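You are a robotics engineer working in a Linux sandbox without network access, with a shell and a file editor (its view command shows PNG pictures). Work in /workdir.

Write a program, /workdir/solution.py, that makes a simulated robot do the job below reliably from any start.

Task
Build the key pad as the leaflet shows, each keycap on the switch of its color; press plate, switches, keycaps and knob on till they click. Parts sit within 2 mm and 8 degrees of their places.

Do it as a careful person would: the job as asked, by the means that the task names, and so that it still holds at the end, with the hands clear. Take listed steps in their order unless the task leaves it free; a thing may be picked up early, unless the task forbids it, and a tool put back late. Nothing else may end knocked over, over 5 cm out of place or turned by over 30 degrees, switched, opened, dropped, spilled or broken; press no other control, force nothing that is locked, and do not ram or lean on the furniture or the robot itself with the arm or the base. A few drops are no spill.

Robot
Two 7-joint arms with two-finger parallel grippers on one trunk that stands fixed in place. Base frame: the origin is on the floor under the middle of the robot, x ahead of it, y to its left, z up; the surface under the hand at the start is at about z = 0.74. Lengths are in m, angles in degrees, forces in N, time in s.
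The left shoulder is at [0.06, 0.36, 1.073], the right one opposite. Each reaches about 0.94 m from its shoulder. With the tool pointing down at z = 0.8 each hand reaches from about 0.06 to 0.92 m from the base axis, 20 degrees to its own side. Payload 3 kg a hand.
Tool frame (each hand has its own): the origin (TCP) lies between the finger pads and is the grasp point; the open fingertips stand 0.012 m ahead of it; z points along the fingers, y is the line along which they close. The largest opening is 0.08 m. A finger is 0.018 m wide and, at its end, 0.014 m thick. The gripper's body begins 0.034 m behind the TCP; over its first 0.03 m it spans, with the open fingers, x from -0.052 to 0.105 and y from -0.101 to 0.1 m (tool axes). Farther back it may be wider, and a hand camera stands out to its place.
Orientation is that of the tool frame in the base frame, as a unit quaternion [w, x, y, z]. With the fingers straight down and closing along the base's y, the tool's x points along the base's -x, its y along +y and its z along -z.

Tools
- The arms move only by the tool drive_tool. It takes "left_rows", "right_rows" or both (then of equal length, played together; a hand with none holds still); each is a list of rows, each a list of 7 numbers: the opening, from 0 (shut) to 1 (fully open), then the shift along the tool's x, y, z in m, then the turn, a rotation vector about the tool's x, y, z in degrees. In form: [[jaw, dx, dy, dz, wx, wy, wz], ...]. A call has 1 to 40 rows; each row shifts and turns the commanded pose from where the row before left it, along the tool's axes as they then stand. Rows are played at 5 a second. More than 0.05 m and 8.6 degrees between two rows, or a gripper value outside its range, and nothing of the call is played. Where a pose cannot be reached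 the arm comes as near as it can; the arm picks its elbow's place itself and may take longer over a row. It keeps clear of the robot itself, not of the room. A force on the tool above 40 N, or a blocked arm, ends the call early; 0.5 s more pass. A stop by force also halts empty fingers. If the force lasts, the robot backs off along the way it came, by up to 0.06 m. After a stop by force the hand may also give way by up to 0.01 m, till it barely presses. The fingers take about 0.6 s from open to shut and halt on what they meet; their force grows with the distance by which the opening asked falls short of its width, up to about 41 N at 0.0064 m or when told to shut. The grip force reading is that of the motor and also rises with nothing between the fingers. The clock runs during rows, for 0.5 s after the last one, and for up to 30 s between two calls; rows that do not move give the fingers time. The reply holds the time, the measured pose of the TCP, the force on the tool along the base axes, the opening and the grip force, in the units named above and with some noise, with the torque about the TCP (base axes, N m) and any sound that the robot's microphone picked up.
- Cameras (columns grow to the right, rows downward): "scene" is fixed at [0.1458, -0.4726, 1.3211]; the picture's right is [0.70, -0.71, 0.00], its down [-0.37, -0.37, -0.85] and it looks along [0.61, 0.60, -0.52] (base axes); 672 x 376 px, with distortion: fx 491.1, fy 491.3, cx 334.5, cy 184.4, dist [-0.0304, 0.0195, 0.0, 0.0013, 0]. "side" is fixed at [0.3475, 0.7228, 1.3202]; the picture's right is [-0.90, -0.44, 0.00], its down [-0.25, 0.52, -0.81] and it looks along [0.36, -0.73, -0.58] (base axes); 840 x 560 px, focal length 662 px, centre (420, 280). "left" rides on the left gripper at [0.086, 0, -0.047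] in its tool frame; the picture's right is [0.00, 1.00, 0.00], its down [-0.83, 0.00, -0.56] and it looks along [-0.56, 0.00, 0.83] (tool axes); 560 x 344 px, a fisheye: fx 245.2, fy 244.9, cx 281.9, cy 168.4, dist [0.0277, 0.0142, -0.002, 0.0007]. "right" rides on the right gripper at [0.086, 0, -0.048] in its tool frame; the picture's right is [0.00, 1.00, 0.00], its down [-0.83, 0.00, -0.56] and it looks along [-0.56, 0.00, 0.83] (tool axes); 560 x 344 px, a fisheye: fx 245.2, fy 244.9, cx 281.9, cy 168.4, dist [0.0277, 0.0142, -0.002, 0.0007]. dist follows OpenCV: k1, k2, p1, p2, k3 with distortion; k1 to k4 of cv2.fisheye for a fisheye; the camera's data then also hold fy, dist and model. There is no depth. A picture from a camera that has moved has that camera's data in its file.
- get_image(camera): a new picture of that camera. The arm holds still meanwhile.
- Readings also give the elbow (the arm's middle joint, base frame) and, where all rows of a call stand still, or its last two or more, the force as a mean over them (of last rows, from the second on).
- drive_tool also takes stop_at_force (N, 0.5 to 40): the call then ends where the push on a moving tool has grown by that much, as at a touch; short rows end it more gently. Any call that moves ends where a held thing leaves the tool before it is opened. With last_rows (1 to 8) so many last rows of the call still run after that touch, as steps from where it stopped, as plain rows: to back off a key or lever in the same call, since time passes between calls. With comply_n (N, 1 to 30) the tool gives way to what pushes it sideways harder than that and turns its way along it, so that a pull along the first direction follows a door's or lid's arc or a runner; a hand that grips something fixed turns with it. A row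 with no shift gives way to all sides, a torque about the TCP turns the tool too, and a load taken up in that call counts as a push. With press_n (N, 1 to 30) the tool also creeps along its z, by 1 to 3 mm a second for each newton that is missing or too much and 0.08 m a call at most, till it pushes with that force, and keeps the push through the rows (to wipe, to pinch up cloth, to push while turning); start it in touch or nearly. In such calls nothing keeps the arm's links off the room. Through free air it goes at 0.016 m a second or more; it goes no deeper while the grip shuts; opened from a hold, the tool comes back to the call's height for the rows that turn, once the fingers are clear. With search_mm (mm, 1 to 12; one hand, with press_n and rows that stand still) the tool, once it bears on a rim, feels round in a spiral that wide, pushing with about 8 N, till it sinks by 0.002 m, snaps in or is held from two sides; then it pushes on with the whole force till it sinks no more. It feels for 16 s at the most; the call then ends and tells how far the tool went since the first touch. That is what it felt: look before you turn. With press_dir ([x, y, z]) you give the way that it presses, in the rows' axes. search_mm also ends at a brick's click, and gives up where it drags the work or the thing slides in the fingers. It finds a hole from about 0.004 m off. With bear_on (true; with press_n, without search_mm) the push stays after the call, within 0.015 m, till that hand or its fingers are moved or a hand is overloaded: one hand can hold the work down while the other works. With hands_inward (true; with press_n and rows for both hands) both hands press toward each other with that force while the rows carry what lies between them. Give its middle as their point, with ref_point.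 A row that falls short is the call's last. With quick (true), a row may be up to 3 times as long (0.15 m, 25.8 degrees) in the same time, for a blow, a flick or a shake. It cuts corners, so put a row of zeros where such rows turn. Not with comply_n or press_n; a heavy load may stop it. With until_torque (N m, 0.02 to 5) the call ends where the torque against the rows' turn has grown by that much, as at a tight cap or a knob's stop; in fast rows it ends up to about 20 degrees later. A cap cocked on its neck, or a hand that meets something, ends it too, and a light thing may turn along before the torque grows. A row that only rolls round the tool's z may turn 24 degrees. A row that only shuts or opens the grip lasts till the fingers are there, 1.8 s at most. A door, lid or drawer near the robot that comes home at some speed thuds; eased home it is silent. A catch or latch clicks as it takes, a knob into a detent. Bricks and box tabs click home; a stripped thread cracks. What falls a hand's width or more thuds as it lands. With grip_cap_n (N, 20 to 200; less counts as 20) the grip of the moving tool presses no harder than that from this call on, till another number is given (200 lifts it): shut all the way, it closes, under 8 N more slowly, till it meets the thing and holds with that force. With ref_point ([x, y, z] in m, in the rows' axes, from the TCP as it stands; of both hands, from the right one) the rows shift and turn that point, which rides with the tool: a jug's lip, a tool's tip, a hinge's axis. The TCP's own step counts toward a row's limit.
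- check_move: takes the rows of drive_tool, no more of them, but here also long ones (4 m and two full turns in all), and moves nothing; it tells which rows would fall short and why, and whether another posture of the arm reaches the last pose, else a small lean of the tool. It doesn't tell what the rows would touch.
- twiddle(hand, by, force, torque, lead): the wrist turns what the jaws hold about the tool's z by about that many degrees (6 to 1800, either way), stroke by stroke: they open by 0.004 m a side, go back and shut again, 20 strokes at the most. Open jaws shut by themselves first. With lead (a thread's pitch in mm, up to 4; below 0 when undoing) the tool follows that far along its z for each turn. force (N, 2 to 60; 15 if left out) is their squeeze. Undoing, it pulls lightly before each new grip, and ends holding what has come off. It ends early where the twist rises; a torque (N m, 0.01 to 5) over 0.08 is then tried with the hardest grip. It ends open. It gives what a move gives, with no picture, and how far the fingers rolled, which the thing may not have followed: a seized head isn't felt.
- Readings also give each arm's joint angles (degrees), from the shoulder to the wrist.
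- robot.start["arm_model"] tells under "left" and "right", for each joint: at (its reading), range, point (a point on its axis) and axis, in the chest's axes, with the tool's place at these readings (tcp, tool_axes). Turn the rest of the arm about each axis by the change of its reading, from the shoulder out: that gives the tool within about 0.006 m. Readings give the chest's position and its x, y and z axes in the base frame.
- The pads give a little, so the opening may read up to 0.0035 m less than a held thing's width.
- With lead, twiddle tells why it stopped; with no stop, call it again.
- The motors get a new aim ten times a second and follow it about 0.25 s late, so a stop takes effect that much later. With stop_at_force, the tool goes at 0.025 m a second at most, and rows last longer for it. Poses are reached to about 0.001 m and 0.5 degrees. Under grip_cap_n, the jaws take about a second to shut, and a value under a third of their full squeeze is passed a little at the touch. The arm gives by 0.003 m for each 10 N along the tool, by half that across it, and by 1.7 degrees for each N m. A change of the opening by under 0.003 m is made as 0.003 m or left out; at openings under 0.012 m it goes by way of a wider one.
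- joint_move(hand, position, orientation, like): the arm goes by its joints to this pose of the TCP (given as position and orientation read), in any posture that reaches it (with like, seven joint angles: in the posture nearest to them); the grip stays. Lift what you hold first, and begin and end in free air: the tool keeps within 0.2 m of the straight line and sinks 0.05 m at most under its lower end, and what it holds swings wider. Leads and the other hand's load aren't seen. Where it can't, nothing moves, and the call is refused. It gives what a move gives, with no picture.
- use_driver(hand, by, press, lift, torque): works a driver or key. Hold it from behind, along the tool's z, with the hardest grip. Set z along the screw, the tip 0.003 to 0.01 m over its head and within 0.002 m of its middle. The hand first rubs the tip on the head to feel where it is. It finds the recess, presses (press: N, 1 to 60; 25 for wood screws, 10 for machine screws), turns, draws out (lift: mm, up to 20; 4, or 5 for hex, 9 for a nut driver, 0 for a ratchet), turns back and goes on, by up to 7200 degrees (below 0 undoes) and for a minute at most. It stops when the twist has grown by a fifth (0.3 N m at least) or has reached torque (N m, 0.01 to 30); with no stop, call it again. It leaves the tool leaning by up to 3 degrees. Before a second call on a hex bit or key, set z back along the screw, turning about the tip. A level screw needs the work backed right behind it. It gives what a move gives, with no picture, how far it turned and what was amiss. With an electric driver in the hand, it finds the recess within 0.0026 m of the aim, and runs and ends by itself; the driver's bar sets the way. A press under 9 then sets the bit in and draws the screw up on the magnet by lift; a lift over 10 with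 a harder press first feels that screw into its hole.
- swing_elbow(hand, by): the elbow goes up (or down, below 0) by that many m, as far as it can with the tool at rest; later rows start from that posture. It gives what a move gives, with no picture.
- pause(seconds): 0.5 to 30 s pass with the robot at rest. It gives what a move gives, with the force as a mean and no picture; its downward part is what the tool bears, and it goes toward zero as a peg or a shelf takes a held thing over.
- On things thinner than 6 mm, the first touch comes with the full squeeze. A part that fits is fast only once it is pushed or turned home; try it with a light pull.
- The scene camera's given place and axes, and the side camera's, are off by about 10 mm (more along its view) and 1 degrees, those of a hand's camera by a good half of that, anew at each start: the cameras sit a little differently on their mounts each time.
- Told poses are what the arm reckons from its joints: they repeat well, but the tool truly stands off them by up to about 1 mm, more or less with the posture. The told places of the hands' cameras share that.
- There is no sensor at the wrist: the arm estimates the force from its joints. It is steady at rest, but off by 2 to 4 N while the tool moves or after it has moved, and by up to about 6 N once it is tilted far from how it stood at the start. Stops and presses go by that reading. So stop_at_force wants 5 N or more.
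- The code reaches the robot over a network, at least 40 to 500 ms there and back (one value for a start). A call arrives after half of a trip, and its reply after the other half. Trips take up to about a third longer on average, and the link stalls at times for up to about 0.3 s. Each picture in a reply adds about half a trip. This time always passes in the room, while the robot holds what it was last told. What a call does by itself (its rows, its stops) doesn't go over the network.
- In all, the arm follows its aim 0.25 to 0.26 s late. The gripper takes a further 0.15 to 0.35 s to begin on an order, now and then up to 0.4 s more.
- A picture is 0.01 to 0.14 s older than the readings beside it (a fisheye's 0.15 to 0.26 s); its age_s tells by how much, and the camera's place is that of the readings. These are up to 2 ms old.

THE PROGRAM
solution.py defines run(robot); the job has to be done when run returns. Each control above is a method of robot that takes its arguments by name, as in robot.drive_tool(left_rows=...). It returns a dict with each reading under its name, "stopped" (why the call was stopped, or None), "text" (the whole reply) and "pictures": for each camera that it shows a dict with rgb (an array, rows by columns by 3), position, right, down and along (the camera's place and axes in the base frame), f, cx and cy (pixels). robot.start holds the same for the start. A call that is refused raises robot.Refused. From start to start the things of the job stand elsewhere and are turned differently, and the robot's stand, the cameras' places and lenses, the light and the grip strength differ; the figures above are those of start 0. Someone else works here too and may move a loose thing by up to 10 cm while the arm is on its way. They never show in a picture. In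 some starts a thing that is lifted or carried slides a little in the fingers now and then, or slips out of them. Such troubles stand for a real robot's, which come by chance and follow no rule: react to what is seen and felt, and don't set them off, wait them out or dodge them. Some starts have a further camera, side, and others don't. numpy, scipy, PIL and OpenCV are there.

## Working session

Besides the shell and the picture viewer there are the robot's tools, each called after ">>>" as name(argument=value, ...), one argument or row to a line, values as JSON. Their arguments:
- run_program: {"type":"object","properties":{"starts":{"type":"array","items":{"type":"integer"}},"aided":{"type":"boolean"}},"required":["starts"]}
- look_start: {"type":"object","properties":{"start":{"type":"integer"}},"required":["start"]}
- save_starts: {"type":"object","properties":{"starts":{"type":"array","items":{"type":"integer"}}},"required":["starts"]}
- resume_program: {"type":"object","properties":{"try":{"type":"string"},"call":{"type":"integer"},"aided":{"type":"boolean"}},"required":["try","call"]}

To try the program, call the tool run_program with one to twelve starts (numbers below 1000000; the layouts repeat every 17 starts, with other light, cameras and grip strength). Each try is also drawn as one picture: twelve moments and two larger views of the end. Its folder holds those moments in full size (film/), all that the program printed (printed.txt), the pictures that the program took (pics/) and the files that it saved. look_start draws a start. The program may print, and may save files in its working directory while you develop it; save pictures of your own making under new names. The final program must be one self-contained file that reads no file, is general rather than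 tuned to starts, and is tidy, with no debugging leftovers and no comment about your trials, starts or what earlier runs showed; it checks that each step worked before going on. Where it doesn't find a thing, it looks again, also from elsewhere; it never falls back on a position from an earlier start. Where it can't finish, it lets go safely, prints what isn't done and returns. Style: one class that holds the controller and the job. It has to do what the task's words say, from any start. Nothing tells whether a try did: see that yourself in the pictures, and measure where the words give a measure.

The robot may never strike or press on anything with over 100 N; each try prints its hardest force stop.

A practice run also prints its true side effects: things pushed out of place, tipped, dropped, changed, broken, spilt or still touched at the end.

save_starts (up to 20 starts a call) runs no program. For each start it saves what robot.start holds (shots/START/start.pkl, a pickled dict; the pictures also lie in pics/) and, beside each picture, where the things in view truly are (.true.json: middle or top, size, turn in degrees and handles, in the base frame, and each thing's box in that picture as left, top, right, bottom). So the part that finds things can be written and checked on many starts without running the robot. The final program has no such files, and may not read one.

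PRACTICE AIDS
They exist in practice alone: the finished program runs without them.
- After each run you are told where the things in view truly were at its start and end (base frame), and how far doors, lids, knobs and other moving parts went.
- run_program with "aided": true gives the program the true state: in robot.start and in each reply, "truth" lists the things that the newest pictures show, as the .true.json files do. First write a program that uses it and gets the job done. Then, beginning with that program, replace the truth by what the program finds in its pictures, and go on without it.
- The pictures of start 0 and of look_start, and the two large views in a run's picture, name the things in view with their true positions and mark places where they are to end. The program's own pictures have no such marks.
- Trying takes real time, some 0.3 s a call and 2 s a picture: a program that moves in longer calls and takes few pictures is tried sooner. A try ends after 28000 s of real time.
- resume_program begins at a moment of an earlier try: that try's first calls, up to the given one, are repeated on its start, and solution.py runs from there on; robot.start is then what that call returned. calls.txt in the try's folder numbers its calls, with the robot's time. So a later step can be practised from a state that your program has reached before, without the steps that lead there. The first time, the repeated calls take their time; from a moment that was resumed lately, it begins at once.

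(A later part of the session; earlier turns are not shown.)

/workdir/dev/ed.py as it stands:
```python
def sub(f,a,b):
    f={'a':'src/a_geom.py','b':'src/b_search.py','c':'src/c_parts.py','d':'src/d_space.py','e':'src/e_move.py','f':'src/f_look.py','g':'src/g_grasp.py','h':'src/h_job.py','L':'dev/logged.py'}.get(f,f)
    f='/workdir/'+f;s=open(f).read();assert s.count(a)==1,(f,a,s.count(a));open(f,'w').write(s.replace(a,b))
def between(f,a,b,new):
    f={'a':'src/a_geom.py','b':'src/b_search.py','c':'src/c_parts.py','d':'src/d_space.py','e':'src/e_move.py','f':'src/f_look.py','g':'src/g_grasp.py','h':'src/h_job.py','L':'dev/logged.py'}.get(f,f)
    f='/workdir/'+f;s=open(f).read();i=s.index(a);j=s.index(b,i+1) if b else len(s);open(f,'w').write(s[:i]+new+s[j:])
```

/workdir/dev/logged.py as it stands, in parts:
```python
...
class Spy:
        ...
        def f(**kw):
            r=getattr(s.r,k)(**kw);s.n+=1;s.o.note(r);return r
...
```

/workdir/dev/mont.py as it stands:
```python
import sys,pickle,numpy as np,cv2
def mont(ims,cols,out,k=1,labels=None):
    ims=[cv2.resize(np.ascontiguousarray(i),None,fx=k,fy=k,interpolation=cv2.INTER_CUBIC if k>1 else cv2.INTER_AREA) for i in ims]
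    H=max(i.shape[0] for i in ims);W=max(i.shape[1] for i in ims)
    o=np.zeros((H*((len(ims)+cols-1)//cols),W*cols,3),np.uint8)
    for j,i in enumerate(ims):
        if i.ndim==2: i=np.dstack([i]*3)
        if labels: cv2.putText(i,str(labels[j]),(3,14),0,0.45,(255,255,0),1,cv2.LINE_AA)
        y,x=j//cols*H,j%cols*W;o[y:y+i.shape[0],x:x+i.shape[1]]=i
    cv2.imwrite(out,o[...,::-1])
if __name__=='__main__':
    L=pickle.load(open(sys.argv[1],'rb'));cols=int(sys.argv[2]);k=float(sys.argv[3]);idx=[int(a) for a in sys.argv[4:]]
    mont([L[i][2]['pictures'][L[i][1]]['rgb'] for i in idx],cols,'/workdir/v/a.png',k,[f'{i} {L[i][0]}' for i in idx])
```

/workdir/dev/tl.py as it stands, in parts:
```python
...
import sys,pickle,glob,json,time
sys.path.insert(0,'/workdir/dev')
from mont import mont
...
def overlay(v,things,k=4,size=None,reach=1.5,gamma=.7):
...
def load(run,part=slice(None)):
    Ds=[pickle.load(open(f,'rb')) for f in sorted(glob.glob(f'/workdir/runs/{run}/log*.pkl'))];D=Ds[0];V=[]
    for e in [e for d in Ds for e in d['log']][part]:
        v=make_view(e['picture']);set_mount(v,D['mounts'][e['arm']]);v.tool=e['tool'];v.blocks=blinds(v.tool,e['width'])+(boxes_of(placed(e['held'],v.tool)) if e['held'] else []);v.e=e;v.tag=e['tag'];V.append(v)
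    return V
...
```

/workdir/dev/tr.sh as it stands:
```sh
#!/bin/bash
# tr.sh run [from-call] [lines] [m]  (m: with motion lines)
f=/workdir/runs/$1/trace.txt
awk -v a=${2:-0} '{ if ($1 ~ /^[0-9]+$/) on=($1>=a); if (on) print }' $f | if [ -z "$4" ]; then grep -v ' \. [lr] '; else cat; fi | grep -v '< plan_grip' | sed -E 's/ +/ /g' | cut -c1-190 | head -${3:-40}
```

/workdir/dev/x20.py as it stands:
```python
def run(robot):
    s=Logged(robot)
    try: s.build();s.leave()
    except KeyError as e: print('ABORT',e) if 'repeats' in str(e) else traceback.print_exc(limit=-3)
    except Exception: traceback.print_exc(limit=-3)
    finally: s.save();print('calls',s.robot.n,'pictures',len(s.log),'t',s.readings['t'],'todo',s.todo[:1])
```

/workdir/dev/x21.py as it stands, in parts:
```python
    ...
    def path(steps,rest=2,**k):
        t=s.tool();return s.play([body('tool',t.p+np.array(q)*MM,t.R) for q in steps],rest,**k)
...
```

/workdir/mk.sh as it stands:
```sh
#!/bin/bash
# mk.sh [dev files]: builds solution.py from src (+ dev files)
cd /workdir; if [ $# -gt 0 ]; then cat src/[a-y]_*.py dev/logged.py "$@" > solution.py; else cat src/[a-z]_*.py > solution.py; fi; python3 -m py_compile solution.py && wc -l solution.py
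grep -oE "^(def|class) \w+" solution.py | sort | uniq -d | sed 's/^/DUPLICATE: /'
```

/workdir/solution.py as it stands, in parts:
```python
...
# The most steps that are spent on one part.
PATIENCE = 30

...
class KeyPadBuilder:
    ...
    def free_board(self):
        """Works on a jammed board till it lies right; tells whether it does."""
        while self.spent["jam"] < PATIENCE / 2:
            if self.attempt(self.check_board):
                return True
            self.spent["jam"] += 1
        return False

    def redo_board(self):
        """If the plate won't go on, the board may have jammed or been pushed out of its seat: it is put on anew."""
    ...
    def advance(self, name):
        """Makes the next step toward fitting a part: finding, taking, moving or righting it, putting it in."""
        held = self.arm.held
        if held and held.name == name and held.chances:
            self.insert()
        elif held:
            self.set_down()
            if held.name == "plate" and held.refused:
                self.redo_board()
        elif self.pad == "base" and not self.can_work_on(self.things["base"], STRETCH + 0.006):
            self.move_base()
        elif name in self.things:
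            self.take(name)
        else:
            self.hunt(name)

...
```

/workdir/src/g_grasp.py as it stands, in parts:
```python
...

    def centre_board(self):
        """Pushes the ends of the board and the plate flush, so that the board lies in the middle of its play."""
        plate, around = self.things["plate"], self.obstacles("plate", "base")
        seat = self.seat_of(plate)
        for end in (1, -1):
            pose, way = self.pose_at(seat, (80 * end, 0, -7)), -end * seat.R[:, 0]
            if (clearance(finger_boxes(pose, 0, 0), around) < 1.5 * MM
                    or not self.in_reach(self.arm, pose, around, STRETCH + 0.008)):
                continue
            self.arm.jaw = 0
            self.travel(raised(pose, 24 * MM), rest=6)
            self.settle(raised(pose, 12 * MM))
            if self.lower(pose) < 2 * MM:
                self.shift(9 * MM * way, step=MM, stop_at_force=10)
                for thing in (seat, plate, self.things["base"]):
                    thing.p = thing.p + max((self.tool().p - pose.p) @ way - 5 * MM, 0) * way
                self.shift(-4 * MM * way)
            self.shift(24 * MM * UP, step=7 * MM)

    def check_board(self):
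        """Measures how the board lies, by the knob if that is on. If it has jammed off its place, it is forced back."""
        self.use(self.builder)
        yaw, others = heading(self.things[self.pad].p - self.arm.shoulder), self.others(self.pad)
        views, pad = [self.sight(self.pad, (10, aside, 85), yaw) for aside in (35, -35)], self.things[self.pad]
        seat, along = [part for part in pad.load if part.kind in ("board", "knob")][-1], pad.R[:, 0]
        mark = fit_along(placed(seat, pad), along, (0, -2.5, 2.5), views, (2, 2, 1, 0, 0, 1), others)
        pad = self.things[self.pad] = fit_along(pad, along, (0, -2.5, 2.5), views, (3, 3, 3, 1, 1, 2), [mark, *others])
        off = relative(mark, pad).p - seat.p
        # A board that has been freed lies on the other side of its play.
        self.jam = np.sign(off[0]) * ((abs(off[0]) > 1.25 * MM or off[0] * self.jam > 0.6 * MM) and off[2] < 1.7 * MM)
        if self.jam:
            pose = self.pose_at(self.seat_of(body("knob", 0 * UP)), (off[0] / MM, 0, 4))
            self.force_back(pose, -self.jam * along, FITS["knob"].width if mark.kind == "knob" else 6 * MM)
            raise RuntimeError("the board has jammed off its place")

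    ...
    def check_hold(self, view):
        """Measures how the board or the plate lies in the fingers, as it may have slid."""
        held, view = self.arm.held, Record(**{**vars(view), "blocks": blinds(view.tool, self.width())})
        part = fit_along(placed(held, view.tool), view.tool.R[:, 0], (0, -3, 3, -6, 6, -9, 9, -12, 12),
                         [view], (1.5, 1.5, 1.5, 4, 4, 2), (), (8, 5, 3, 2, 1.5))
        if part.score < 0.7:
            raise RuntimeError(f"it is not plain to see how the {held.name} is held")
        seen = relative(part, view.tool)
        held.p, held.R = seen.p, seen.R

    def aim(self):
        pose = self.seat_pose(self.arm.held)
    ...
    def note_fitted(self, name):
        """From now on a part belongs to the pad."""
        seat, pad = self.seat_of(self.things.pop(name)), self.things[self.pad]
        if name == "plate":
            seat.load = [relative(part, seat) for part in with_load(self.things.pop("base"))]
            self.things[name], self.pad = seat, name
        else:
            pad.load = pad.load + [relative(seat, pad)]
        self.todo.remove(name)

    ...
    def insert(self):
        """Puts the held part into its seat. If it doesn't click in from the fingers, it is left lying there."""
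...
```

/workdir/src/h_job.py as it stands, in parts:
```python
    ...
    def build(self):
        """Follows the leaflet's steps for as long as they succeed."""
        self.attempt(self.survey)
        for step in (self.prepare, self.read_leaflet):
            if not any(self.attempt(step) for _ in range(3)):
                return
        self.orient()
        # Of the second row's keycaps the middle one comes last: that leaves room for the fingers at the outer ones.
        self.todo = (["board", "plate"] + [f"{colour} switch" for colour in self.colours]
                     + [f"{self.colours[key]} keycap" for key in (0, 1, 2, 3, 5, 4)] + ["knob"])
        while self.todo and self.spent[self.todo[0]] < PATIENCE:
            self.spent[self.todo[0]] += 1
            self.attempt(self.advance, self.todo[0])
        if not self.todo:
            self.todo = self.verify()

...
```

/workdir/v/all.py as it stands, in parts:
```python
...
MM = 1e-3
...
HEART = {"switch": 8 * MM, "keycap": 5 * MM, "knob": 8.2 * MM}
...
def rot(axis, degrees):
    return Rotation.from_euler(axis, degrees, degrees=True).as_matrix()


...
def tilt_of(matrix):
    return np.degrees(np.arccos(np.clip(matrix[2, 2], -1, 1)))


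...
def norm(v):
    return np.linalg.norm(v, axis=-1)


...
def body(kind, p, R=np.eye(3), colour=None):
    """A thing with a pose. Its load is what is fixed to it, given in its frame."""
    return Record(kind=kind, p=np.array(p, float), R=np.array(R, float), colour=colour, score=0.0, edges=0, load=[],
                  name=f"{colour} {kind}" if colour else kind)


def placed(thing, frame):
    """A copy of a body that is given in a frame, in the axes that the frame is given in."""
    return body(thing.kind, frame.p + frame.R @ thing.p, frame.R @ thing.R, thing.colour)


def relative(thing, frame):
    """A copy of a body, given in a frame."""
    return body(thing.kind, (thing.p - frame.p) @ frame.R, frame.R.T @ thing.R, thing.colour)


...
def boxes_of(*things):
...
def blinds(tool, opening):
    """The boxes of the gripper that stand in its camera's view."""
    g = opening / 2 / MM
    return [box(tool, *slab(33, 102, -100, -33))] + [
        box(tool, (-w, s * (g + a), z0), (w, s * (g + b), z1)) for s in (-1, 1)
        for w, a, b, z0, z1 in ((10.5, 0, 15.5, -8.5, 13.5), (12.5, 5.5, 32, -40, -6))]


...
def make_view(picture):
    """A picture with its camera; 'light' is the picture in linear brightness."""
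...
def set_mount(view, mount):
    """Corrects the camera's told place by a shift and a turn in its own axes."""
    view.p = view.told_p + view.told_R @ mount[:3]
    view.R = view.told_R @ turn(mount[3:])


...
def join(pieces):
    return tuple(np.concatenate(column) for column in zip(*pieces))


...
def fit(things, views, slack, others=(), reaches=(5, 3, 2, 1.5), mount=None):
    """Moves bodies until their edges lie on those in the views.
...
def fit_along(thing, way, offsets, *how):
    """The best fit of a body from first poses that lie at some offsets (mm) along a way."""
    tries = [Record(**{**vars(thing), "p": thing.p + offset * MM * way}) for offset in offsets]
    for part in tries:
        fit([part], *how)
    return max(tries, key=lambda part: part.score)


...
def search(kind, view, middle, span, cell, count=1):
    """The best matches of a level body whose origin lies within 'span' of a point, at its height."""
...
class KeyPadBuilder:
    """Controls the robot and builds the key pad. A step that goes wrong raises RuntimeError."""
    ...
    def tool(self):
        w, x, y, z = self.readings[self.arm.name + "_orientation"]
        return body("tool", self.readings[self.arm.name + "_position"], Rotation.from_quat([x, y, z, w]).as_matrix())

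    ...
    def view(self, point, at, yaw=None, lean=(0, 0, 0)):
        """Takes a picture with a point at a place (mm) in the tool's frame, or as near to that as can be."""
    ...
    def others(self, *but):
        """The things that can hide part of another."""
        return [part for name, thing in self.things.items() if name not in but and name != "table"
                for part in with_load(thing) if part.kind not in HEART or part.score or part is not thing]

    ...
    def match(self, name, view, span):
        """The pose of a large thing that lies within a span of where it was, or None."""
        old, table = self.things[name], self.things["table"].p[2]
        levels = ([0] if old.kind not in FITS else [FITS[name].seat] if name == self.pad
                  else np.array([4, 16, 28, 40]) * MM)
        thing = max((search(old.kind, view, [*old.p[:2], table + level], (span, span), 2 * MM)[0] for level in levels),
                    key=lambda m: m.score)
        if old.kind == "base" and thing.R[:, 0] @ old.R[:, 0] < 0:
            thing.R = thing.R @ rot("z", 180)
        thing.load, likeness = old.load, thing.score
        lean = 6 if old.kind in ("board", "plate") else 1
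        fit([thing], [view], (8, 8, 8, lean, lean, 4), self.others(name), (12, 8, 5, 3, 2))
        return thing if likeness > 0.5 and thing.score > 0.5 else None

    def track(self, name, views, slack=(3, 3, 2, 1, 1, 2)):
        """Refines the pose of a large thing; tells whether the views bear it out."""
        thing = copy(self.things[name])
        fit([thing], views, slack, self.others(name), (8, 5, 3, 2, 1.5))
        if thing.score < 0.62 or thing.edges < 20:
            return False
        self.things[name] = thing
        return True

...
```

```bash
cd /workdir; cp -r src v/src_087; cat > v/e1.py <<'E'
import sys;sys.path.insert(0,'/workdir/dev')
from ed import *
between('g','    def centre_board(self):','    def check_board(self):','')
sub('g','''        if name == "plate":
            self.centre_board()
''','')
sub('a','PATIENCE = 30','PATIENCE = 48')
sub('h','PATIENCE / 2','PATIENCE / 3')
sub('h','''                self.redo_board()
''','''                self.redo_board()
            elif held.name == "knob" and held.refused:
                self.free_board()
''')
E
python3 v/e1.py; ./mk.sh; grep -n "centre_board\|PATIENCE" solution.py; sed -n '/def finish/,/def insert/p' src/g_grasp.py; cat dev/t_all.py | head -40
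```

```text
2011 solution.py
69:PATIENCE = 48
1301:        self.spent[name] += PATIENCE / 4
1912:        while self.spent["jam"] < PATIENCE / 3:
1921:            self.spent["plate"] = PATIENCE
1978:        while self.todo and self.spent[self.todo[0]] < PATIENCE:
    def finish(self, name):
        """Presses home a part that lies in its seat. The board only lies on the posts."""
        part, pad = self.things[name], self.things[self.pad]
        if part.kind not in HEART:
            pad.p, pad.R = np.r_[part.p[:2], pad.p[2]], rot("z", yaw_of(part.R))
        if name != "board" and not self.press(part) and self.spare_clicks() < 1:
            raise RuntimeError(f"the {name} doesn't click in")
        self.note_fitted(name)

    def insert(self):
"""all layouts: the chain of grips, drops and drags for every small part, from logged states + truth"""
from t_plan2 import *
import os
def latest(i):
    for run in sorted(os.listdir('/workdir/runs'),reverse=True):
        if 'start' in run and int(run.split('start')[1])%17==i and run[:3] in('033','035','037','041','049') and os.path.exists(f'/workdir/runs/{run}/log00.pkl'): return run
for i in map(int,sys.argv[1:]):
    run=latest(i)
    if not run: print(i,'no log');continue
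    L=pickle.load(open(f'/workdir/runs/{run}/log00.pkl','rb'))['log'];k=next(k for k,e in enumerate(L) if len(e['todo'])>1)
    s,e=state(run,k);t0=time.time();out=[];del L
    T={}
    for f in glob.glob(f'/workdir/shots/{i}/pics/*.true.json'):
        j=json.load(open(f))
        for t in (j if isinstance(j,list) else j['things']): b=tbody(t);b.score=1;T[b.name]=b
    for n in s.todo[2:]:
        if n in T: s.things[n]=T[n]
    if not s.can_work_on(s.things['base'],STRETCH+.006):
        s.arm=s.builder;around=s.obstacles('base','table');p=s.plan_drag('base',lambda b:s.can_work_on(b,STRETCH-.01) and clearance(boxes_of(b),around)>.01,s.builder);out.append('BASE %s'%(p and p[1]*1e3))
        if p: s.things['base'].p+=p[1]
    s.note_fitted('board');s.note_fitted('plate')
    def move(n):
        g=s.plan_grip(n,s.arms);s.arm=g.arm;s.arm.held=gripped(s.things.pop(n),g.pose,g.middle);put(s,raised(g.pose,.024),g.width-.0015)
        try: t1=time.time();pose=s.plan_drop();s.things[n]=placed(s.arm.held,pose);s.things[n].score=1;o.append('%s%.0f'%('B' if g.arm is s.builder else 'H',g.cost)+('(%.0f,%.0f t%.0f %.0fs)'%(*s.things[n].p[:2]*1e3,tilt_of(s.things[n].R),time.time()-t1) if time.time()-t1>4 or tilt_of(s.things[n].R)>3 else '')+('<%s>'%n[:3] if n!=s.todo[0] else ''))
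        except RuntimeError: o.append('!NOPLACE');s.things[n]=placed(s.arm.held,g.pose)
        finally: s.arm.held=None
    def drag(n,suits,arm):
        p=s.plan_drag(n,suits,arm)
        if p: s.things[n].p+=p[1];o.append('DRAG%.0f'%(norm(p[1])*1e3))
        return bool(p)
    def shove(n):
        p=s.things[n].kind in HEART and s.plan_shove(s.things[n])
        if p: s.things[n].p+=p[2];o.append('SHOVE%.0f'%(norm(p[2])*1e3))
        return bool(p)
    s.take=move;s.drag=drag;s.shove=shove
    for n in list(s.todo):
        o=[n[:2]+n.split()[-1][0]+':']
        if n not in s.things: out.append(o[0]+'?');s.things[n]=body(n.split()[-1],[0,0,0],colour=n.split()[0]);s.note_fitted(n);continue
        for step in range(6):
            g=s.plan_grip(n,s.arms)
```

```bash
cd /workdir; dev/tr.sh 087_start48 0 400 | grep -E "calibrate|match|! |check_hold|> (take|insert|set_down|hunt|make_room)" | head -48 | cut -c1-170
```

```text
 1 0 10 > calibrate [plate]
 3 1 13 < match plate <plate [ 701.41 -310.04 767.12] y92.6 t6.5 s0.65> (0.3s)
 22 8 46 ! calibrate RuntimeError("the views of the plate don't agree")
 22 8 46 > calibrate [plate]
 26 9 57 < match plate <plate [ 700.99 -309.31 768.82] y92.9 t7.4 s0.60> (0.3s)
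 44 16 89 ! calibrate RuntimeError("the views of the plate don't agree")
 44 16 89 > calibrate [plate]
 47 17 98 < match plate <plate [ 705.33 -310.27 759.52] y90.1 t0.6 s1.00> (0.3s)
 65 24 129 < calibrate <plate [ 705.36 -314.37 758.07] y89.9 t0.2 s0.96> mount [-3.57 -1.84 1.24] [-0.25 -0.22 0.04] (1.1s)
 68 25 138 < match base <base [ 614.16 -120.94 738.63] y96.9 t0.2 s0.85> (0.1s)
 73 27 149 > take [board]
 75 28 153 < match board <board [ 611.01 -288.06 756.91] y-60.0 t9.3 s1.00> (0.6s)
 87 30 176 > insert []
 91 31 185 < match base <base [ 614.05 -121.4 738.89] y97.1 t0.4 s0.89> (0.1s)
 95 32 193 < check_hold None <board [1.3 0.92 6.95] y0.1 t179.4 s0.00> (0.1s)
 104 32 214 > take [board]
 107 33 223 < match board <board [ 613.86 -122.36 758.77] y96.9 t0.3 s1.00> (0.6s)
 109 34 226 > take [plate]
 111 35 230 < match plate <plate [ 705.34 -314.25 758.02] y90.2 t0.6 s1.00> (0.3s)
 121 37 249 > insert []
 122 37 252 ! line_up RuntimeError('the plate has slipped out of the fingers')
 122 37 252 ! insert RuntimeError('the plate has slipped out of the fingers')
 122 37 252 > take [plate]
 124 38 254 < match plate <plate [ 710.23 -188.58 749.84] y95.5 t6.5 s1.00> (0.3s)
 126 39 257 < match plate <plate [ 710.19 -188.83 750.08] y95.7 t6.2 s1.00> (0.2s)
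 135 41 275 > insert []
 137 42 278 < match base <base [ 613.75 -122.25 738.46] y96.8 t0.3 s0.73> (0.1s)
 139 43 281 ! check_hold RuntimeError('it is not plain to see how the plate is held')
 139 43 281 ! line_up RuntimeError('it is not plain to see how the plate is held')
 139 43 281 ! insert RuntimeError('it is not plain to see how the plate is held')
 139 43 281 > insert []
 141 44 285 < match base <base [ 613.48 -122.34 738.7 ] y96.9 t0.3 s0.74> (0.1s)
 143 45 289 ! check_hold RuntimeError('it is not plain to see how the plate is held')
 143 45 289 ! line_up RuntimeError('it is not plain to see how the plate is held')
 143 45 289 ! insert RuntimeError('it is not plain to see how the plate is held')
 143 45 289 > insert []
 146 46 296 < match base <base [ 613.26 -121.91 738.42] y97.0 t0.1 s0.92> (0.1s)
 149 47 302 ! check_hold RuntimeError('it is not plain to see how the plate is held')
 149 47 302 ! line_up RuntimeError('it is not plain to see how the plate is held')
 149 47 302 ! insert RuntimeError('it is not plain to see how the plate is held')
 149 47 302 > set_down []
 153 47 315 > take [plate]
 155 48 318 < match plate <plate [ 720.85 -130.74 741.95] y97.3 t0.8 s1.00> (0.4s)
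 165 50 337 > insert []
 167 51 340 < match base <base [ 613.68 -122.49 738.73] y96.9 t0.3 s0.75> (0.1s)
 169 52 343 ! check_hold RuntimeError('it is not plain to see how the plate is held')
 169 52 343 ! line_up RuntimeError('it is not plain to see how the plate is held')
 169 52 343 ! insert RuntimeError('it is not plain to see how the plate is held')
```

```bash
cd /workdir/dev; cat tl.py | head -60; cat t_pic.py; ./tr.sh 087_start48 169 60 | grep -E "match|! |check_hold|> (take|insert|set_down|hunt|make_room)|pick" | head -16 | cut -c1-170; sed -n '/^def search(/,/^def search_room/p' ../src/b_search.py
```

```text
"""dev helpers: load the sources, draw overlays"""
import sys,pickle,glob,json,time
sys.path.insert(0,'/workdir/dev')
from mont import mont
open('/workdir/v/all.py','w').write(''.join(open(_f).read() for _f in sorted(glob.glob('/workdir/src/[a-y]_*.py'))));exec(compile(''.join(open(_f).read() for _f in sorted(glob.glob('/workdir/src/[a-y]_*.py'))),'/workdir/v/all.py','exec'))
np.set_printoptions(suppress=True,linewidth=170,precision=3)
def logview(e,mount=None):
    tag,h,r=e[:3];v=make_view(r['pictures'][h])
    if mount is not None:set_mount(v,mount)
    if h+'_position' in r:
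        q=r[h+'_orientation'];v.tool=body('tool',r[h+'_position'],Rotation.from_quat([q[1],q[2],q[3],q[0]]).as_matrix())
        v.blocks=blinds(v.tool,r[h+'_gripper_width'])
    return v
def overlay(v,things,k=4,size=None,reach=1.5,gamma=.7):
    things=things if isinstance(things,list) else [things]
    im=cv2.resize((255*v.rgb**gamma).astype(np.uint8),None,fx=k,fy=k,interpolation=cv2.INTER_CUBIC)
    for t in things:
        P,n,q,w=observe(t,v,reach);uv=project(v,P@t.R.T+t.p)
        for a,b,c,m in zip(uv,q,w,n):
            good=abs((a-b)@m)<.8 and c>.2
            cv2.circle(im,tuple(np.round((a+.5)*k-.5).astype(int).tolist()),1,(0,255,255) if good else (255,0,255),-1)
    if size:
        u=(project(v,things[0].p+things[0].R@UP*.007)*k).astype(int);s=int(size*k//2)
        im=np.pad(im,((s,s),(s,s),(0,0)));u=np.clip(u,0,[im.shape[1]-2*s,im.shape[0]-2*s]);im=im[u[1]:u[1]+2*s,u[0]:u[0]+2*s]
    return np.ascontiguousarray(im)
def tbody(t):
    n=t['name'];p=np.array(t['centre'],float);R=rot('z',t['yaw'])
    if n=='switch plate': p[2]=t['foot_top_z'][1];return body('plate',p,R)
    if n=='pad circuit board': p[2]-=.0098;return body('board',p,R)
    p[2]=t['foot_top_z'][0]
    if n=='pad base': return body('base',p,R)
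    if n=='volume knob': return body('knob',p,R)
    return body(n.split()[1],p,R,n.split()[0])
M3=np.array([-4.899e-3,-1.869e-3,5.58e-3,*np.radians([-0.304,0.303,-0.637])])
def rect(v,c,size,cell,z,g=.7):
    n=(np.array(size)/cell).astype(int);X,Y=np.meshgrid(c[0]+(np.arange(n[0])-n[0]/2)*cell,c[1]-(np.arange(n[1])-n[1]/2)*cell)
    uv=project(v,np.dstack([X,Y,X*0+z]));return (255*np.clip(sample(v.rgb,uv),0,1)**g*in_picture(v,uv)[...,None]).astype(np.uint8)
def truths(files):
    T={}
    for f in files:
        for t in json.load(open(f))['things']: T[t['name']]=t
    return T
def start(i):
    s=pickle.load(open(f'/workdir/shots/{i}/start.pkl','rb'));V={}
    for c,p in s['pictures'].items():
        V[c]=logview(('',c,s)) if c in('left','right') else make_view(p)
    return s,V,truths(glob.glob(f'/workdir/shots/{i}/pics/*.true.json'))
def load(run,part=slice(None)):
    Ds=[pickle.load(open(f,'rb')) for f in sorted(glob.glob(f'/workdir/runs/{run}/log*.pkl'))];D=Ds[0];V=[]
    for e in [e for d in Ds for e in d['log']][part]:
        v=make_view(e['picture']);set_mount(v,D['mounts'][e['arm']]);v.tool=e['tool'];v.blocks=blinds(v.tool,e['width'])+(boxes_of(placed(e['held'],v.tool)) if e['held'] else []);v.e=e;v.tag=e['tag'];V.append(v)
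    return V
def u8(v): return (v.rgb*255).astype(np.uint8)
RGB=dict(red=(255,0,0),yellow=(200,180,0),blue=(0,80,255),green=(0,150,0),orange=(255,130,0),purple=(150,0,200),k=(0,0,0),gray=(130,130,130),cyan=(0,220,220))
class Plot:
    def __init__(s,n=380,lim=1):
        s.n=n;s.lim=lim;s.im=np.full((n,n,3),235,np.uint8)
        for r in(.25,.5,.75,1):cv2.circle(s.im,(n//2,n//2),int(r*n/2/lim),(200,200,200))
        for a in range(0,360,30):cv2.line(s.im,(n//2,n//2),(int(n/2*(1+np.cos(np.radians(a)))),int(n/2*(1+np.sin(np.radians(a))))),(200,200,200))
    def scatter(s,x,y,c,**k):
"""t_pic.py run name size k... : crops round a thing"""
from t_scans import *
from t_scan import crop
run,name,size=sys.argv[1],sys.argv[2],int(sys.argv[3]);ks=list(map(int,sys.argv[4:]));ims=[]
for k,e in zip(range(1,max(ks)+1),entries(run)):
    if k in ks:
        p=np.array(e['truth'][name]['centre']) if name[0].isalpha() else np.array(eval(name))*MM
        ims.append(cv2.resize(crop(viewof(e,e['mount']),p,k=3,size=size),(480,480)))
grid(ims,3,'f')
 169 52 343 ! check_hold RuntimeError('it is not plain to see how the plate is held')
 169 52 343 ! line_up RuntimeError('it is not plain to see how the plate is held')
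 169 52 343 ! insert RuntimeError('it is not plain to see how the plate is held')
 169 52 343 > insert []
 173 53 351 < match base <base [ 613.58 -122.5 738.62] y96.9 t0.9 s0.90> (0.1s)
 176 54 358 < check_hold None <plate [-0.43 -0.58 10.5 ] y-179.8 t179.8 s0.00> (0.1s)
 183 54 376 > take [plate]
 185 55 378 < match plate <plate [ 614.1 -121.69 765.05] y97.1 t0.6 s0.93> (0.4s)
 223 56 450 > hunt [red switch]
 227 57 460 < match left tray <tray [662.32 89.97 729.79] y-0.5 t1.2 s0.89> (0.1s)
def search(kind, view, middle, span, cell, count=1):
    """The best matches of a level body whose origin lies within 'span' of a point, at its height."""
    probes = probes_of(kind)
    pad = int(max(norm(points).max() for probe in probes for points in probe[2:]) / cell) + 2
    nx, ny = (2 * np.array(span) / cell).astype(int) + 1
    corner = np.array(middle) - [*span, 0]
    grid = np.dstack([*np.meshgrid(np.arange(-pad, nx + pad), np.arange(-pad, ny + pad), indexing="ij"),
                      np.zeros((nx + 2 * pad, ny + 2 * pad))]) * cell + corner
    maps = {}

    def shifted(name, point):
        level = round(point[2] / (2 * MM))
        if (name, level) not in maps:
            uv = project(view, grid + level * 2 * MM * UP)
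            maps[name, level] = np.where(in_picture(view, uv), sample(feature(view, name), uv), np.nan)
        i, j = np.round(point[:2] / cell).astype(int) + pad
        return maps[name, level][i:i + nx, j:j + ny]

    best, yaws = np.full((nx, ny), -1.0), np.zeros((nx, ny))
    for yaw in range(0, 180 if kind in ("base", "tray") else 360, 4):
        R, score = rot("z", yaw), 1.0
        for name, step, highs, lows in probes:
            total = sum(np.fmax(np.tanh((shifted(name, a) - shifted(name, b)) / step), -0.2)
                        for a, b in zip(highs @ R.T, lows @ R.T))
            score = score * np.maximum(total / len(highs), 0)
        yaws[score > best], best = yaw, np.maximum(best, score)
    found = []
    for _ in range(count):
        i, j = np.unravel_index(cv2.GaussianBlur(best, (0, 0), 0.8).argmax(), best.shape)
        found.append(body(kind, corner + [i * cell, j * cell, 0], rot("z", yaws[i, j])))
        found[-1].score = best[i, j] ** (1 / len(probes))
        cv2.circle(best, (int(j), int(i)), int((0.12 if kind == "tray" else 0.04) / cell), 0, -1)
    return found


def search_room(kind, views):
```

```bash
cd /workdir/dev; cat > t_48.py <<'E'
from tl import *
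V=load('087_start48',slice(0,56));ims=[]
for k in (0,8,16):
    v=V[k];t=body('plate',[.70536,-.31437,.75807],rot('z',89.9));ims.append(cv2.resize(overlay(v,t,k=2),(560,344)))
for k in (42,46,51,53):
    v=V[k];v.blocks=blinds(v.tool,v.e['width']);t=placed(v.e['held'],v.tool);ims.append(cv2.resize(overlay(v,t,k=2),(560,344)));print(k,v.e['held'].p,v.e['width'])
ims.append(ims[0]*0)
cv2.imwrite('/workdir/v/f.png',np.vstack([np.hstack(ims[i:i+2]) for i in range(0,8,2)])[...,::-1])
E
python3 t_48.py; sed -n '/^def fit_along/,/^def [a-z]/p' ../src/*.py | head -24
```

```text
42 [-0.012  0.     0.006] 0.0574
46 [-0.012  0.     0.006] 0.0574
51 [-0.    -0.     0.011] 0.0574
53 [-0.    -0.     0.011] 0.0574
def fit_along(thing, way, offsets, *how):
    """The best fit of a body from first poses that lie at some offsets (mm) along a way."""
    tries = [Record(**{**vars(thing), "p": thing.p + offset * MM * way}) for offset in offsets]
    for part in tries:
        fit([part], *how)
    return max(tries, key=lambda part: part.score)


# ---------------------------------------------------------------------------- searching the table

def feature(view, name):
```

View /workdir/v/f.png

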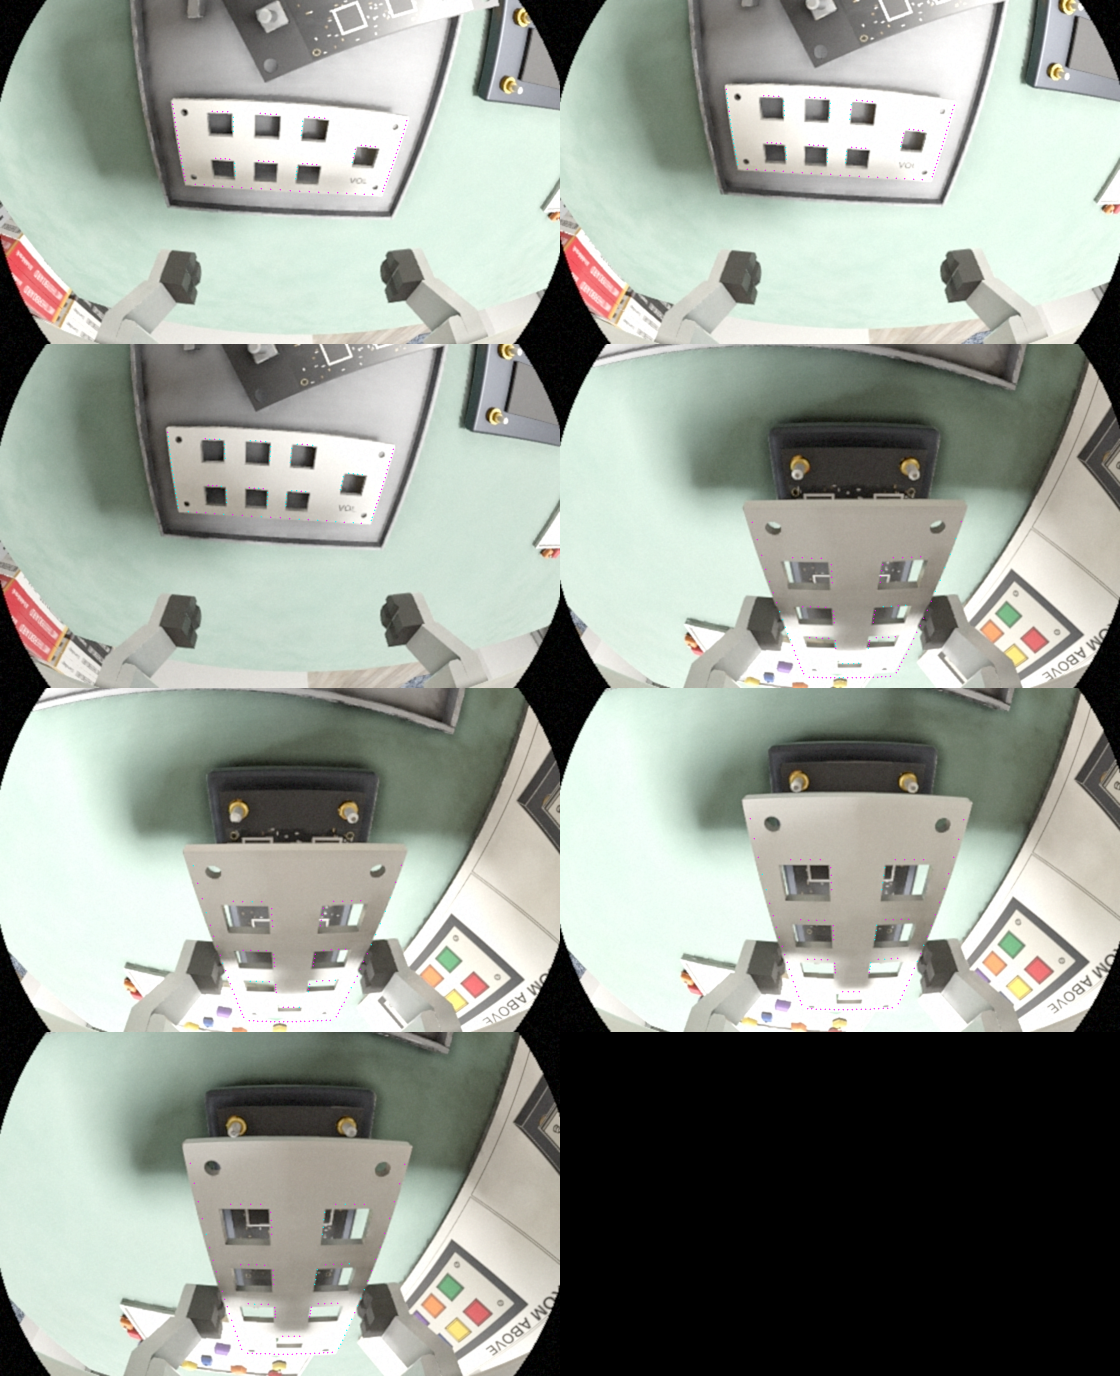

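```bash
cd /workdir/dev; cat > t_hold.py <<'E'
from tl import *
for run in sys.argv[1:]:
    D=[pickle.load(open(f,'rb')) for f in sorted(glob.glob(f'/workdir/runs/{run}/log0[01].pkl'))];out=[]
    for e in [e for d in D for e in d['log']]:
        h=e['held']
        if not h or h.kind in HEART or e['tool'].p[2]>.83: continue
        v=make_view(e['picture']);set_mount(v,e['mount']);v.tool=e['tool'];v.blocks=blinds(v.tool,e['width']);t=placed(h,v.tool);R=[]
        for o in (0,-3,3,-6,6,-9,9,-12,12):
            p=fit_along(t,v.tool.R[:,0],(o,),[v],(1.5,1.5,1.5,4,4,2),(),(8,5,3,2,1.5));R.append((p.score,(p.p-t.p)@v.tool.R*1e3,p))
        R.sort(key=lambda r:-r[0]);b=R[0];w=[r for r in R if norm(r[1]-b[1])>1]
        out.append('%s %.2f/%.2f x%.1f t%.1f'%(h.kind[0],b[0],w[0][0] if w else 0,b[1][0],tilt_of(b[2].R)))
    print(run[:3],run[9:],' | '.join(out),flush=True)
E
cat > t_match.py <<'E'
from tl import *
def match2(s,name,view,span):
    old,table=s.things[name],s.things['table'].p[2];out=[]
    for level in np.array([4,16,28,40])*MM:
        t=search(old.kind,view,[*old.p[:2],table+level],(span,span),2*MM)[0];l=t.score
        fit([t],[view],(8,8,8,6,6,4),s.others(name),(12,8,5,3,2));out.append((l,t))
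    return out
for run in sys.argv[1:]:
    D=pickle.load(open(f'/workdir/runs/{run}/log00.pkl','rb'))['log'];s=KeyPadBuilder.__new__(KeyPadBuilder)
    for k in ([0,8] if run.endswith('48') else [0]):
        e=D[k];s.things=e['things'];v=make_view(e['picture']);v.tool=e['tool'];v.blocks=blinds(v.tool,e['width'])
        print(run[9:],' | '.join('%.2f %.2f z%.0f t%.0f'%(l,t.score,t.p[2]*1e3,tilt_of(t.R)) for l,t in match2(s,'plate',v,.11)),flush=True)
E
R=$(ls ../runs | grep -E "^(084|087)" | grep -v start43); timeout 280 python3 t_hold.py $R > ../v/o1.txt 2>&1 & timeout 280 python3 t_match.py $R > ../v/o2.txt 2>&1; wait; cat ../v/o1.txt ../v/o2.txt
```

```text
084 36 b 1.00/0.43 x-0.8 t0.3 | b 1.00/0.38 x-0.6 t0.5 | p 0.96/0.69 x-0.5 t0.4 | p 0.94/0.67 x-0.4 t0.8
084 37 b 1.00/0.35 x0.2 t0.5 | b 1.00/0.36 x0.1 t0.6 | p 0.82/0.63 x-0.3 t0.2 | p 0.79/0.56 x-0.4 t0.1
084 38 b 1.00/0.38 x1.1 t0.2 | b 1.00/0.38 x0.4 t0.7 | p 0.94/0.59 x0.7 t0.3 | p 0.97/0.68 x0.4 t0.3
084 39 b 1.00/0.42 x2.2 t0.9 | b 0.99/0.38 x1.8 t0.5 | p 0.96/0.75 x1.8 t0.2 | p 0.96/0.77 x1.8 t0.2
084 41 b 1.00/0.64 x0.6 t0.6 | b 1.00/0.56 x0.4 t0.6 | p 1.00/0.76 x1.1 t0.3 | p 0.95/0.68 x1.1 t0.5
084 42 b 1.00/0.39 x0.9 t0.2 | b 0.99/0.40 x0.9 t0.2 | p 0.88/0.73 x1.2 t0.3 | p 0.88/0.70 x1.2 t0.6
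084 44 b 1.00/0.67 x-1.0 t0.4 | b 1.00/0.45 x-0.6 t0.2 | p 0.95/0.69 x-1.4 t0.2 | p 0.94/0.72 x-1.6 t0.3 | p 0.94/0.71 x-1.5 t0.1 | p 0.94/0.65 x-1.2 t0.1
084 45 b 1.00/0.31 x-0.8 t0.4 | b 1.00/0.39 x0.1 t0.4 | p 0.88/0.69 x-0.5 t0.5 | p 0.64/0.54 x-0.1 t3.3 | p 0.94/0.62 x-1.2 t4.0 | p 0.63/0.51 x-14.3 t3.9 | p 0.93/0.76 x-1.1 t3.9 | p 0.57/0.49 x0.5 t2.9 | p 0.89/0.66 x-0.9 t0.4 | p 0.89/0.68 x-1.1 t0.2
084 46 b 1.00/0.45 x1.6 t0.5 | b 0.99/0.56 x1.7 t0.5 | p 0.94/0.62 x-0.0 t0.5 | p 0.88/0.63 x-0.3 t0.5
087 47 b 1.00/0.39 x1.7 t0.4 | b 1.00/0.38 x1.9 t0.3 | p 1.00/0.71 x-1.6 t0.5 | p 0.99/0.67 x-1.5 t1.0
087 48 b 0.99/0.67 x0.2 t0.6 | b 1.00/0.43 x1.1 t0.8 | p 0.42/0.38 x11.3 t2.3 | p 0.69/0.56 x-0.2 t2.1 | p 0.41/0.38 x11.1 t2.4 | p 0.66/0.48 x-0.2 t2.0 | p 0.49/0.43 x-0.6 t1.7 | p 0.51/0.48 x-0.3 t1.8 | p 0.61/0.49 x-0.0 t0.2 | p 0.64/0.52 x-0.2 t0.7 | p 0.71/0.55 x0.8 t0.5 | p 0.72/0.58 x-0.2 t1.0
087 49 b 1.00/0.44 x0.3 t0.2 | b 1.00/0.36 x0.2 t0.3 | p 0.92/0.67 x-0.1 t0.3 | p 0.75/0.56 x0.0 t0.1
087 50 b 1.00/0.39 x1.7 t0.2 | b 1.00/0.38 x1.8 t0.8 | p 0.90/0.66 x1.0 t0.2 | p 0.99/0.69 x1.0 t0.2
087 51 b 1.00/0.38 x0.1 t0.2 | b 1.00/0.38 x0.3 t0.8 | p 0.91/0.62 x-0.1 t0.4 | p 0.92/0.64 x-0.3 t0.3
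087 52 b 0.99/0.44 x0.4 t0.7 | b 0.99/0.44 x0.6 t0.9 | p 0.99/0.66 x0.2 t0.5 | p 0.99/0.69 x0.4 t0.6
087 53 b 1.00/0.66 x0.0 t0.3 | b 1.00/0.38 x0.2 t0.1 | p 0.90/0.62 x0.6 t0.1 | p 0.91/0.71 x0.7 t0.6 | p 0.94/0.69 x-0.1 t0.2 | p 0.94/0.72 x0.0 t0.6 | p 0.88/0.63 x0.1 t0.5 | p 0.95/0.71 x-0.0 t0.6 | p 0.88/0.64 x-0.3 t0.5 | p 0.92/0.64 x0.3 t0.8 | b 0.99/0.47 x0.4 t0.6 | b 1.00/0.34 x0.3 t0.5 | p 0.82/0.58 x-0.4 t0.3 | p 0.85/0.64 x-0.3 t0.5 | p 0.95/0.65 x-0.5 t0.5
087 54 b 1.00/0.41 x-0.0 t0.5 | b 1.00/0.48 x0.1 t1.1 | p 0.86/0.66 x-0.3 t0.7 | p 0.76/0.70 x0.0 t0.3
087 55 b 1.00/0.73 x0.7 t0.3 | b 1.00/0.39 x0.6 t0.8 | p 0.98/0.70 x0.8 t0.2 | p 0.98/0.64 x0.5 t0.6
087 56 b 0.96/0.42 x0.1 t0.5 | b 0.98/0.46 x-0.0 t0.5 | p 0.72/0.58 x-0.2 t0.5 | p 0.85/0.63 x-0.2 t0.2
36 0.83 1.00 z754 t0 | 0.98 1.00 z754 t0 | 0.98 1.00 z754 t0 | 0.71 0.36 z779 t1
37 0.75 0.42 z746 t14 | 0.93 1.00 z761 t0 | 0.99 1.00 z761 t0 | 0.71 0.27 z781 t6
38 0.80 1.00 z756 t0 | 1.00 1.00 z756 t0 | 0.99 1.00 z756 t0 | 0.65 0.29 z784 t1
39 0.92 1.00 z751 t1 | 0.98 1.00 z751 t1 | 0.90 0.43 z777 t8 | 0.71 0.32 z781 t12
41 0.65 0.98 z762 t0 | 0.97 1.00 z762 t0 | 1.00 1.00 z762 t0 | 0.65 0.41 z785 t8
42 0.68 0.25 z746 t1 | 0.85 1.00 z765 t1 | 1.00 1.00 z765 t1 | 0.80 0.52 z780 t10
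44 0.59 0.62 z744 t4 | 0.77 0.99 z767 t1 | 0.98 0.99 z767 t1 | 0.97 0.99 z767 t1
45 0.69 0.48 z755 t11 | 0.84 0.99 z765 t1 | 0.98 0.99 z765 t1 | 0.74 0.56 z777 t10
46 0.91 0.98 z753 t0 | 0.99 0.99 z753 t0 | 0.92 0.98 z753 t0 | 0.61 0.18 z783 t3
47 0.83 1.00 z757 t1 | 1.00 1.00 z757 t1 | 1.00 1.00 z757 t1 | 0.64 0.22 z780 t5
48 0.67 1.00 z760 t1 | 0.93 1.00 z760 t1 | 0.98 0.65 z767 t7 | 0.57 0.57 z772 t9
48 0.69 0.99 z760 t1 | 0.90 0.99 z760 t1 | 0.96 0.60 z769 t7 | 0.60 0.36 z784 t7
49 0.74 1.00 z757 t0 | 0.97 1.00 z757 t0 | 0.98 1.00 z757 t0 | 0.71 0.40 z780 t3
50 0.88 1.00 z752 t1 | 1.00 1.00 z752 t1 | 0.90 0.54 z770 t11 | 0.59 0.19 z779 t0
51 0.73 0.16 z741 t2 | 0.98 1.00 z759 t0 | 0.99 1.00 z759 t0 | 0.69 0.31 z780 t3
52 0.86 1.00 z753 t0 | 0.99 1.00 z753 t0 | 0.96 1.00 z753 t0 | 0.57 0.22 z783 t3
53 0.67 0.28 z744 t5 | 0.95 1.00 z760 t1 | 0.98 1.00 z760 t1 | 0.68 0.43 z784 t2
54 0.72 0.25 z746 t1 | 0.94 1.00 z762 t0 | 0.98 1.00 z762 t0 | 0.65 0.44 z785 t5
55 0.86 0.98 z753 t0 | 0.97 0.98 z753 t0 | 0.89 0.51 z769 t10 | 0.60 0.20 z777 t3
56 0.68 0.45 z755 t11 | 0.92 0.98 z763 t1 | 0.99 0.98 z763 t1 | 0.71 0.56 z774 t9
```

```bash
cd /workdir; cat > v/e1.py <<'E'
import sys;sys.path.insert(0,'/workdir/dev')
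from ed import *
between('f','        thing = max((search(old.kind, view','    def track(','''        lean, matches = 6 if old.kind in ("board", "plate") else 1, []
        for level in levels:
            thing = search(old.kind, view, [*old.p[:2], table + level], (span, span), 2 * MM)[0]
            if old.kind == "base" and thing.R[:, 0] @ old.R[:, 0] < 0:
                thing.R = thing.R @ rot("z", 180)
            thing.load, likeness = old.load, thing.score
            fit([thing], [view], (8, 8, 8, lean, lean, 4), self.others(name), (12, 8, 5, 3, 2))
            if likeness > 0.5 and thing.score > 0.5:
                matches.append((likeness + thing.score, thing))
        return max(matches, key=lambda match: match[0])[1] if matches else None

''')
sub('g','''        if part.score < 0.7:
            raise RuntimeError(f"it is not plain to see how the {held.name} is held")
        seen = relative(part, view.tool)
''','''        seen = relative(part, view.tool)
        if part.score < (0.55 if norm(seen.p - held.p) < 2.5 * MM else 0.7):
            raise RuntimeError(f"it is not plain to see how the {held.name} is held")
''')
sub('h','for _ in range(3)):','for _ in range(5)):')
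E
python3 v/e1.py; cd dev; cat > t_match2.py <<'E'
from tl import *
import re
for run in sys.argv[1:]:
    D=[e for f in sorted(glob.glob(f'/workdir/runs/{run}/log0[01].pkl')) for e in pickle.load(open(f,'rb'))['log']];s=KeyPadBuilder.__new__(KeyPadBuilder);out=[]
    for l in open(f'/workdir/runs/{run}/trace.txt'):
        m=re.match(r' *\d+ +(\d+) .*< match (plate|board|base) (None|<\w+ \[([^\]]*)\].* s([\d.]+)>)',l)
        if not m or int(m[1])>len(D): continue
        e=D[int(m[1])-1];s.things=e['things'];s.pad=e['pad'];v=make_view(e['picture']);set_mount(v,e['mount']);v.tool=e['tool'];v.blocks=blinds(v.tool,e['width'])+(boxes_of(placed(e['held'],v.tool)) if e['held'] else [])
        t=s.match(m[2],v,.11)
        if not t or not m[4]: out.append('%s:%s>%s'%(m[1],m[5],t and round(t.score,2)))
        elif norm(t.p*1e3-np.array(m[4].split(),float))>.7: out.append('%s:%s %s>%.2f d%.1f'%(m[1],m[2],m[5],t.score,norm(t.p*1e3-np.array(m[4].split(),float))))
        else: out.append('.')
    print(run[9:],' '.join(out),flush=True)
E
timeout 400 python3 t_match2.py $(ls ../runs | grep -E "^087") > ../v/o1.txt 2>&1 & timeout 400 python3 t_match2.py $(ls ../runs | grep -E "^084" | grep -v start43) > ../v/o2.txt 2>&1; wait; cat ../v/o1.txt ../v/o2.txt; cd ..; ./mk.sh dev/x20.py
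```

```text
47 . . . . . . . .
48 1:plate 0.65>1.00 d8.1 9:plate 0.60>0.99 d9.9 . . . . . . . . . . . . . . .
49 . . . . . . . .
50 . . . . . . . .
51 . . . . . . . .
52 . . . . . . . .
53 . . . . . . . . . . . . . . . . . . . . . . . . . .
54 . . . . . . . .
55 . . . . . . . .
56 . . . . . . . .
36 . . . . . . . .
37 . . . . . . . .
38 . . . . . . . .
39 . . . 13:None>1.0 . . . . . . .
41 . . . . . . . .
42 . . . . . . . .
44 . . . . . . 22:None>None 23:None>None 24:None>None 25:None>None . .
45 . . . . . . . . . . . . . .
46 . . . . . . . .
2093 solution.py
```

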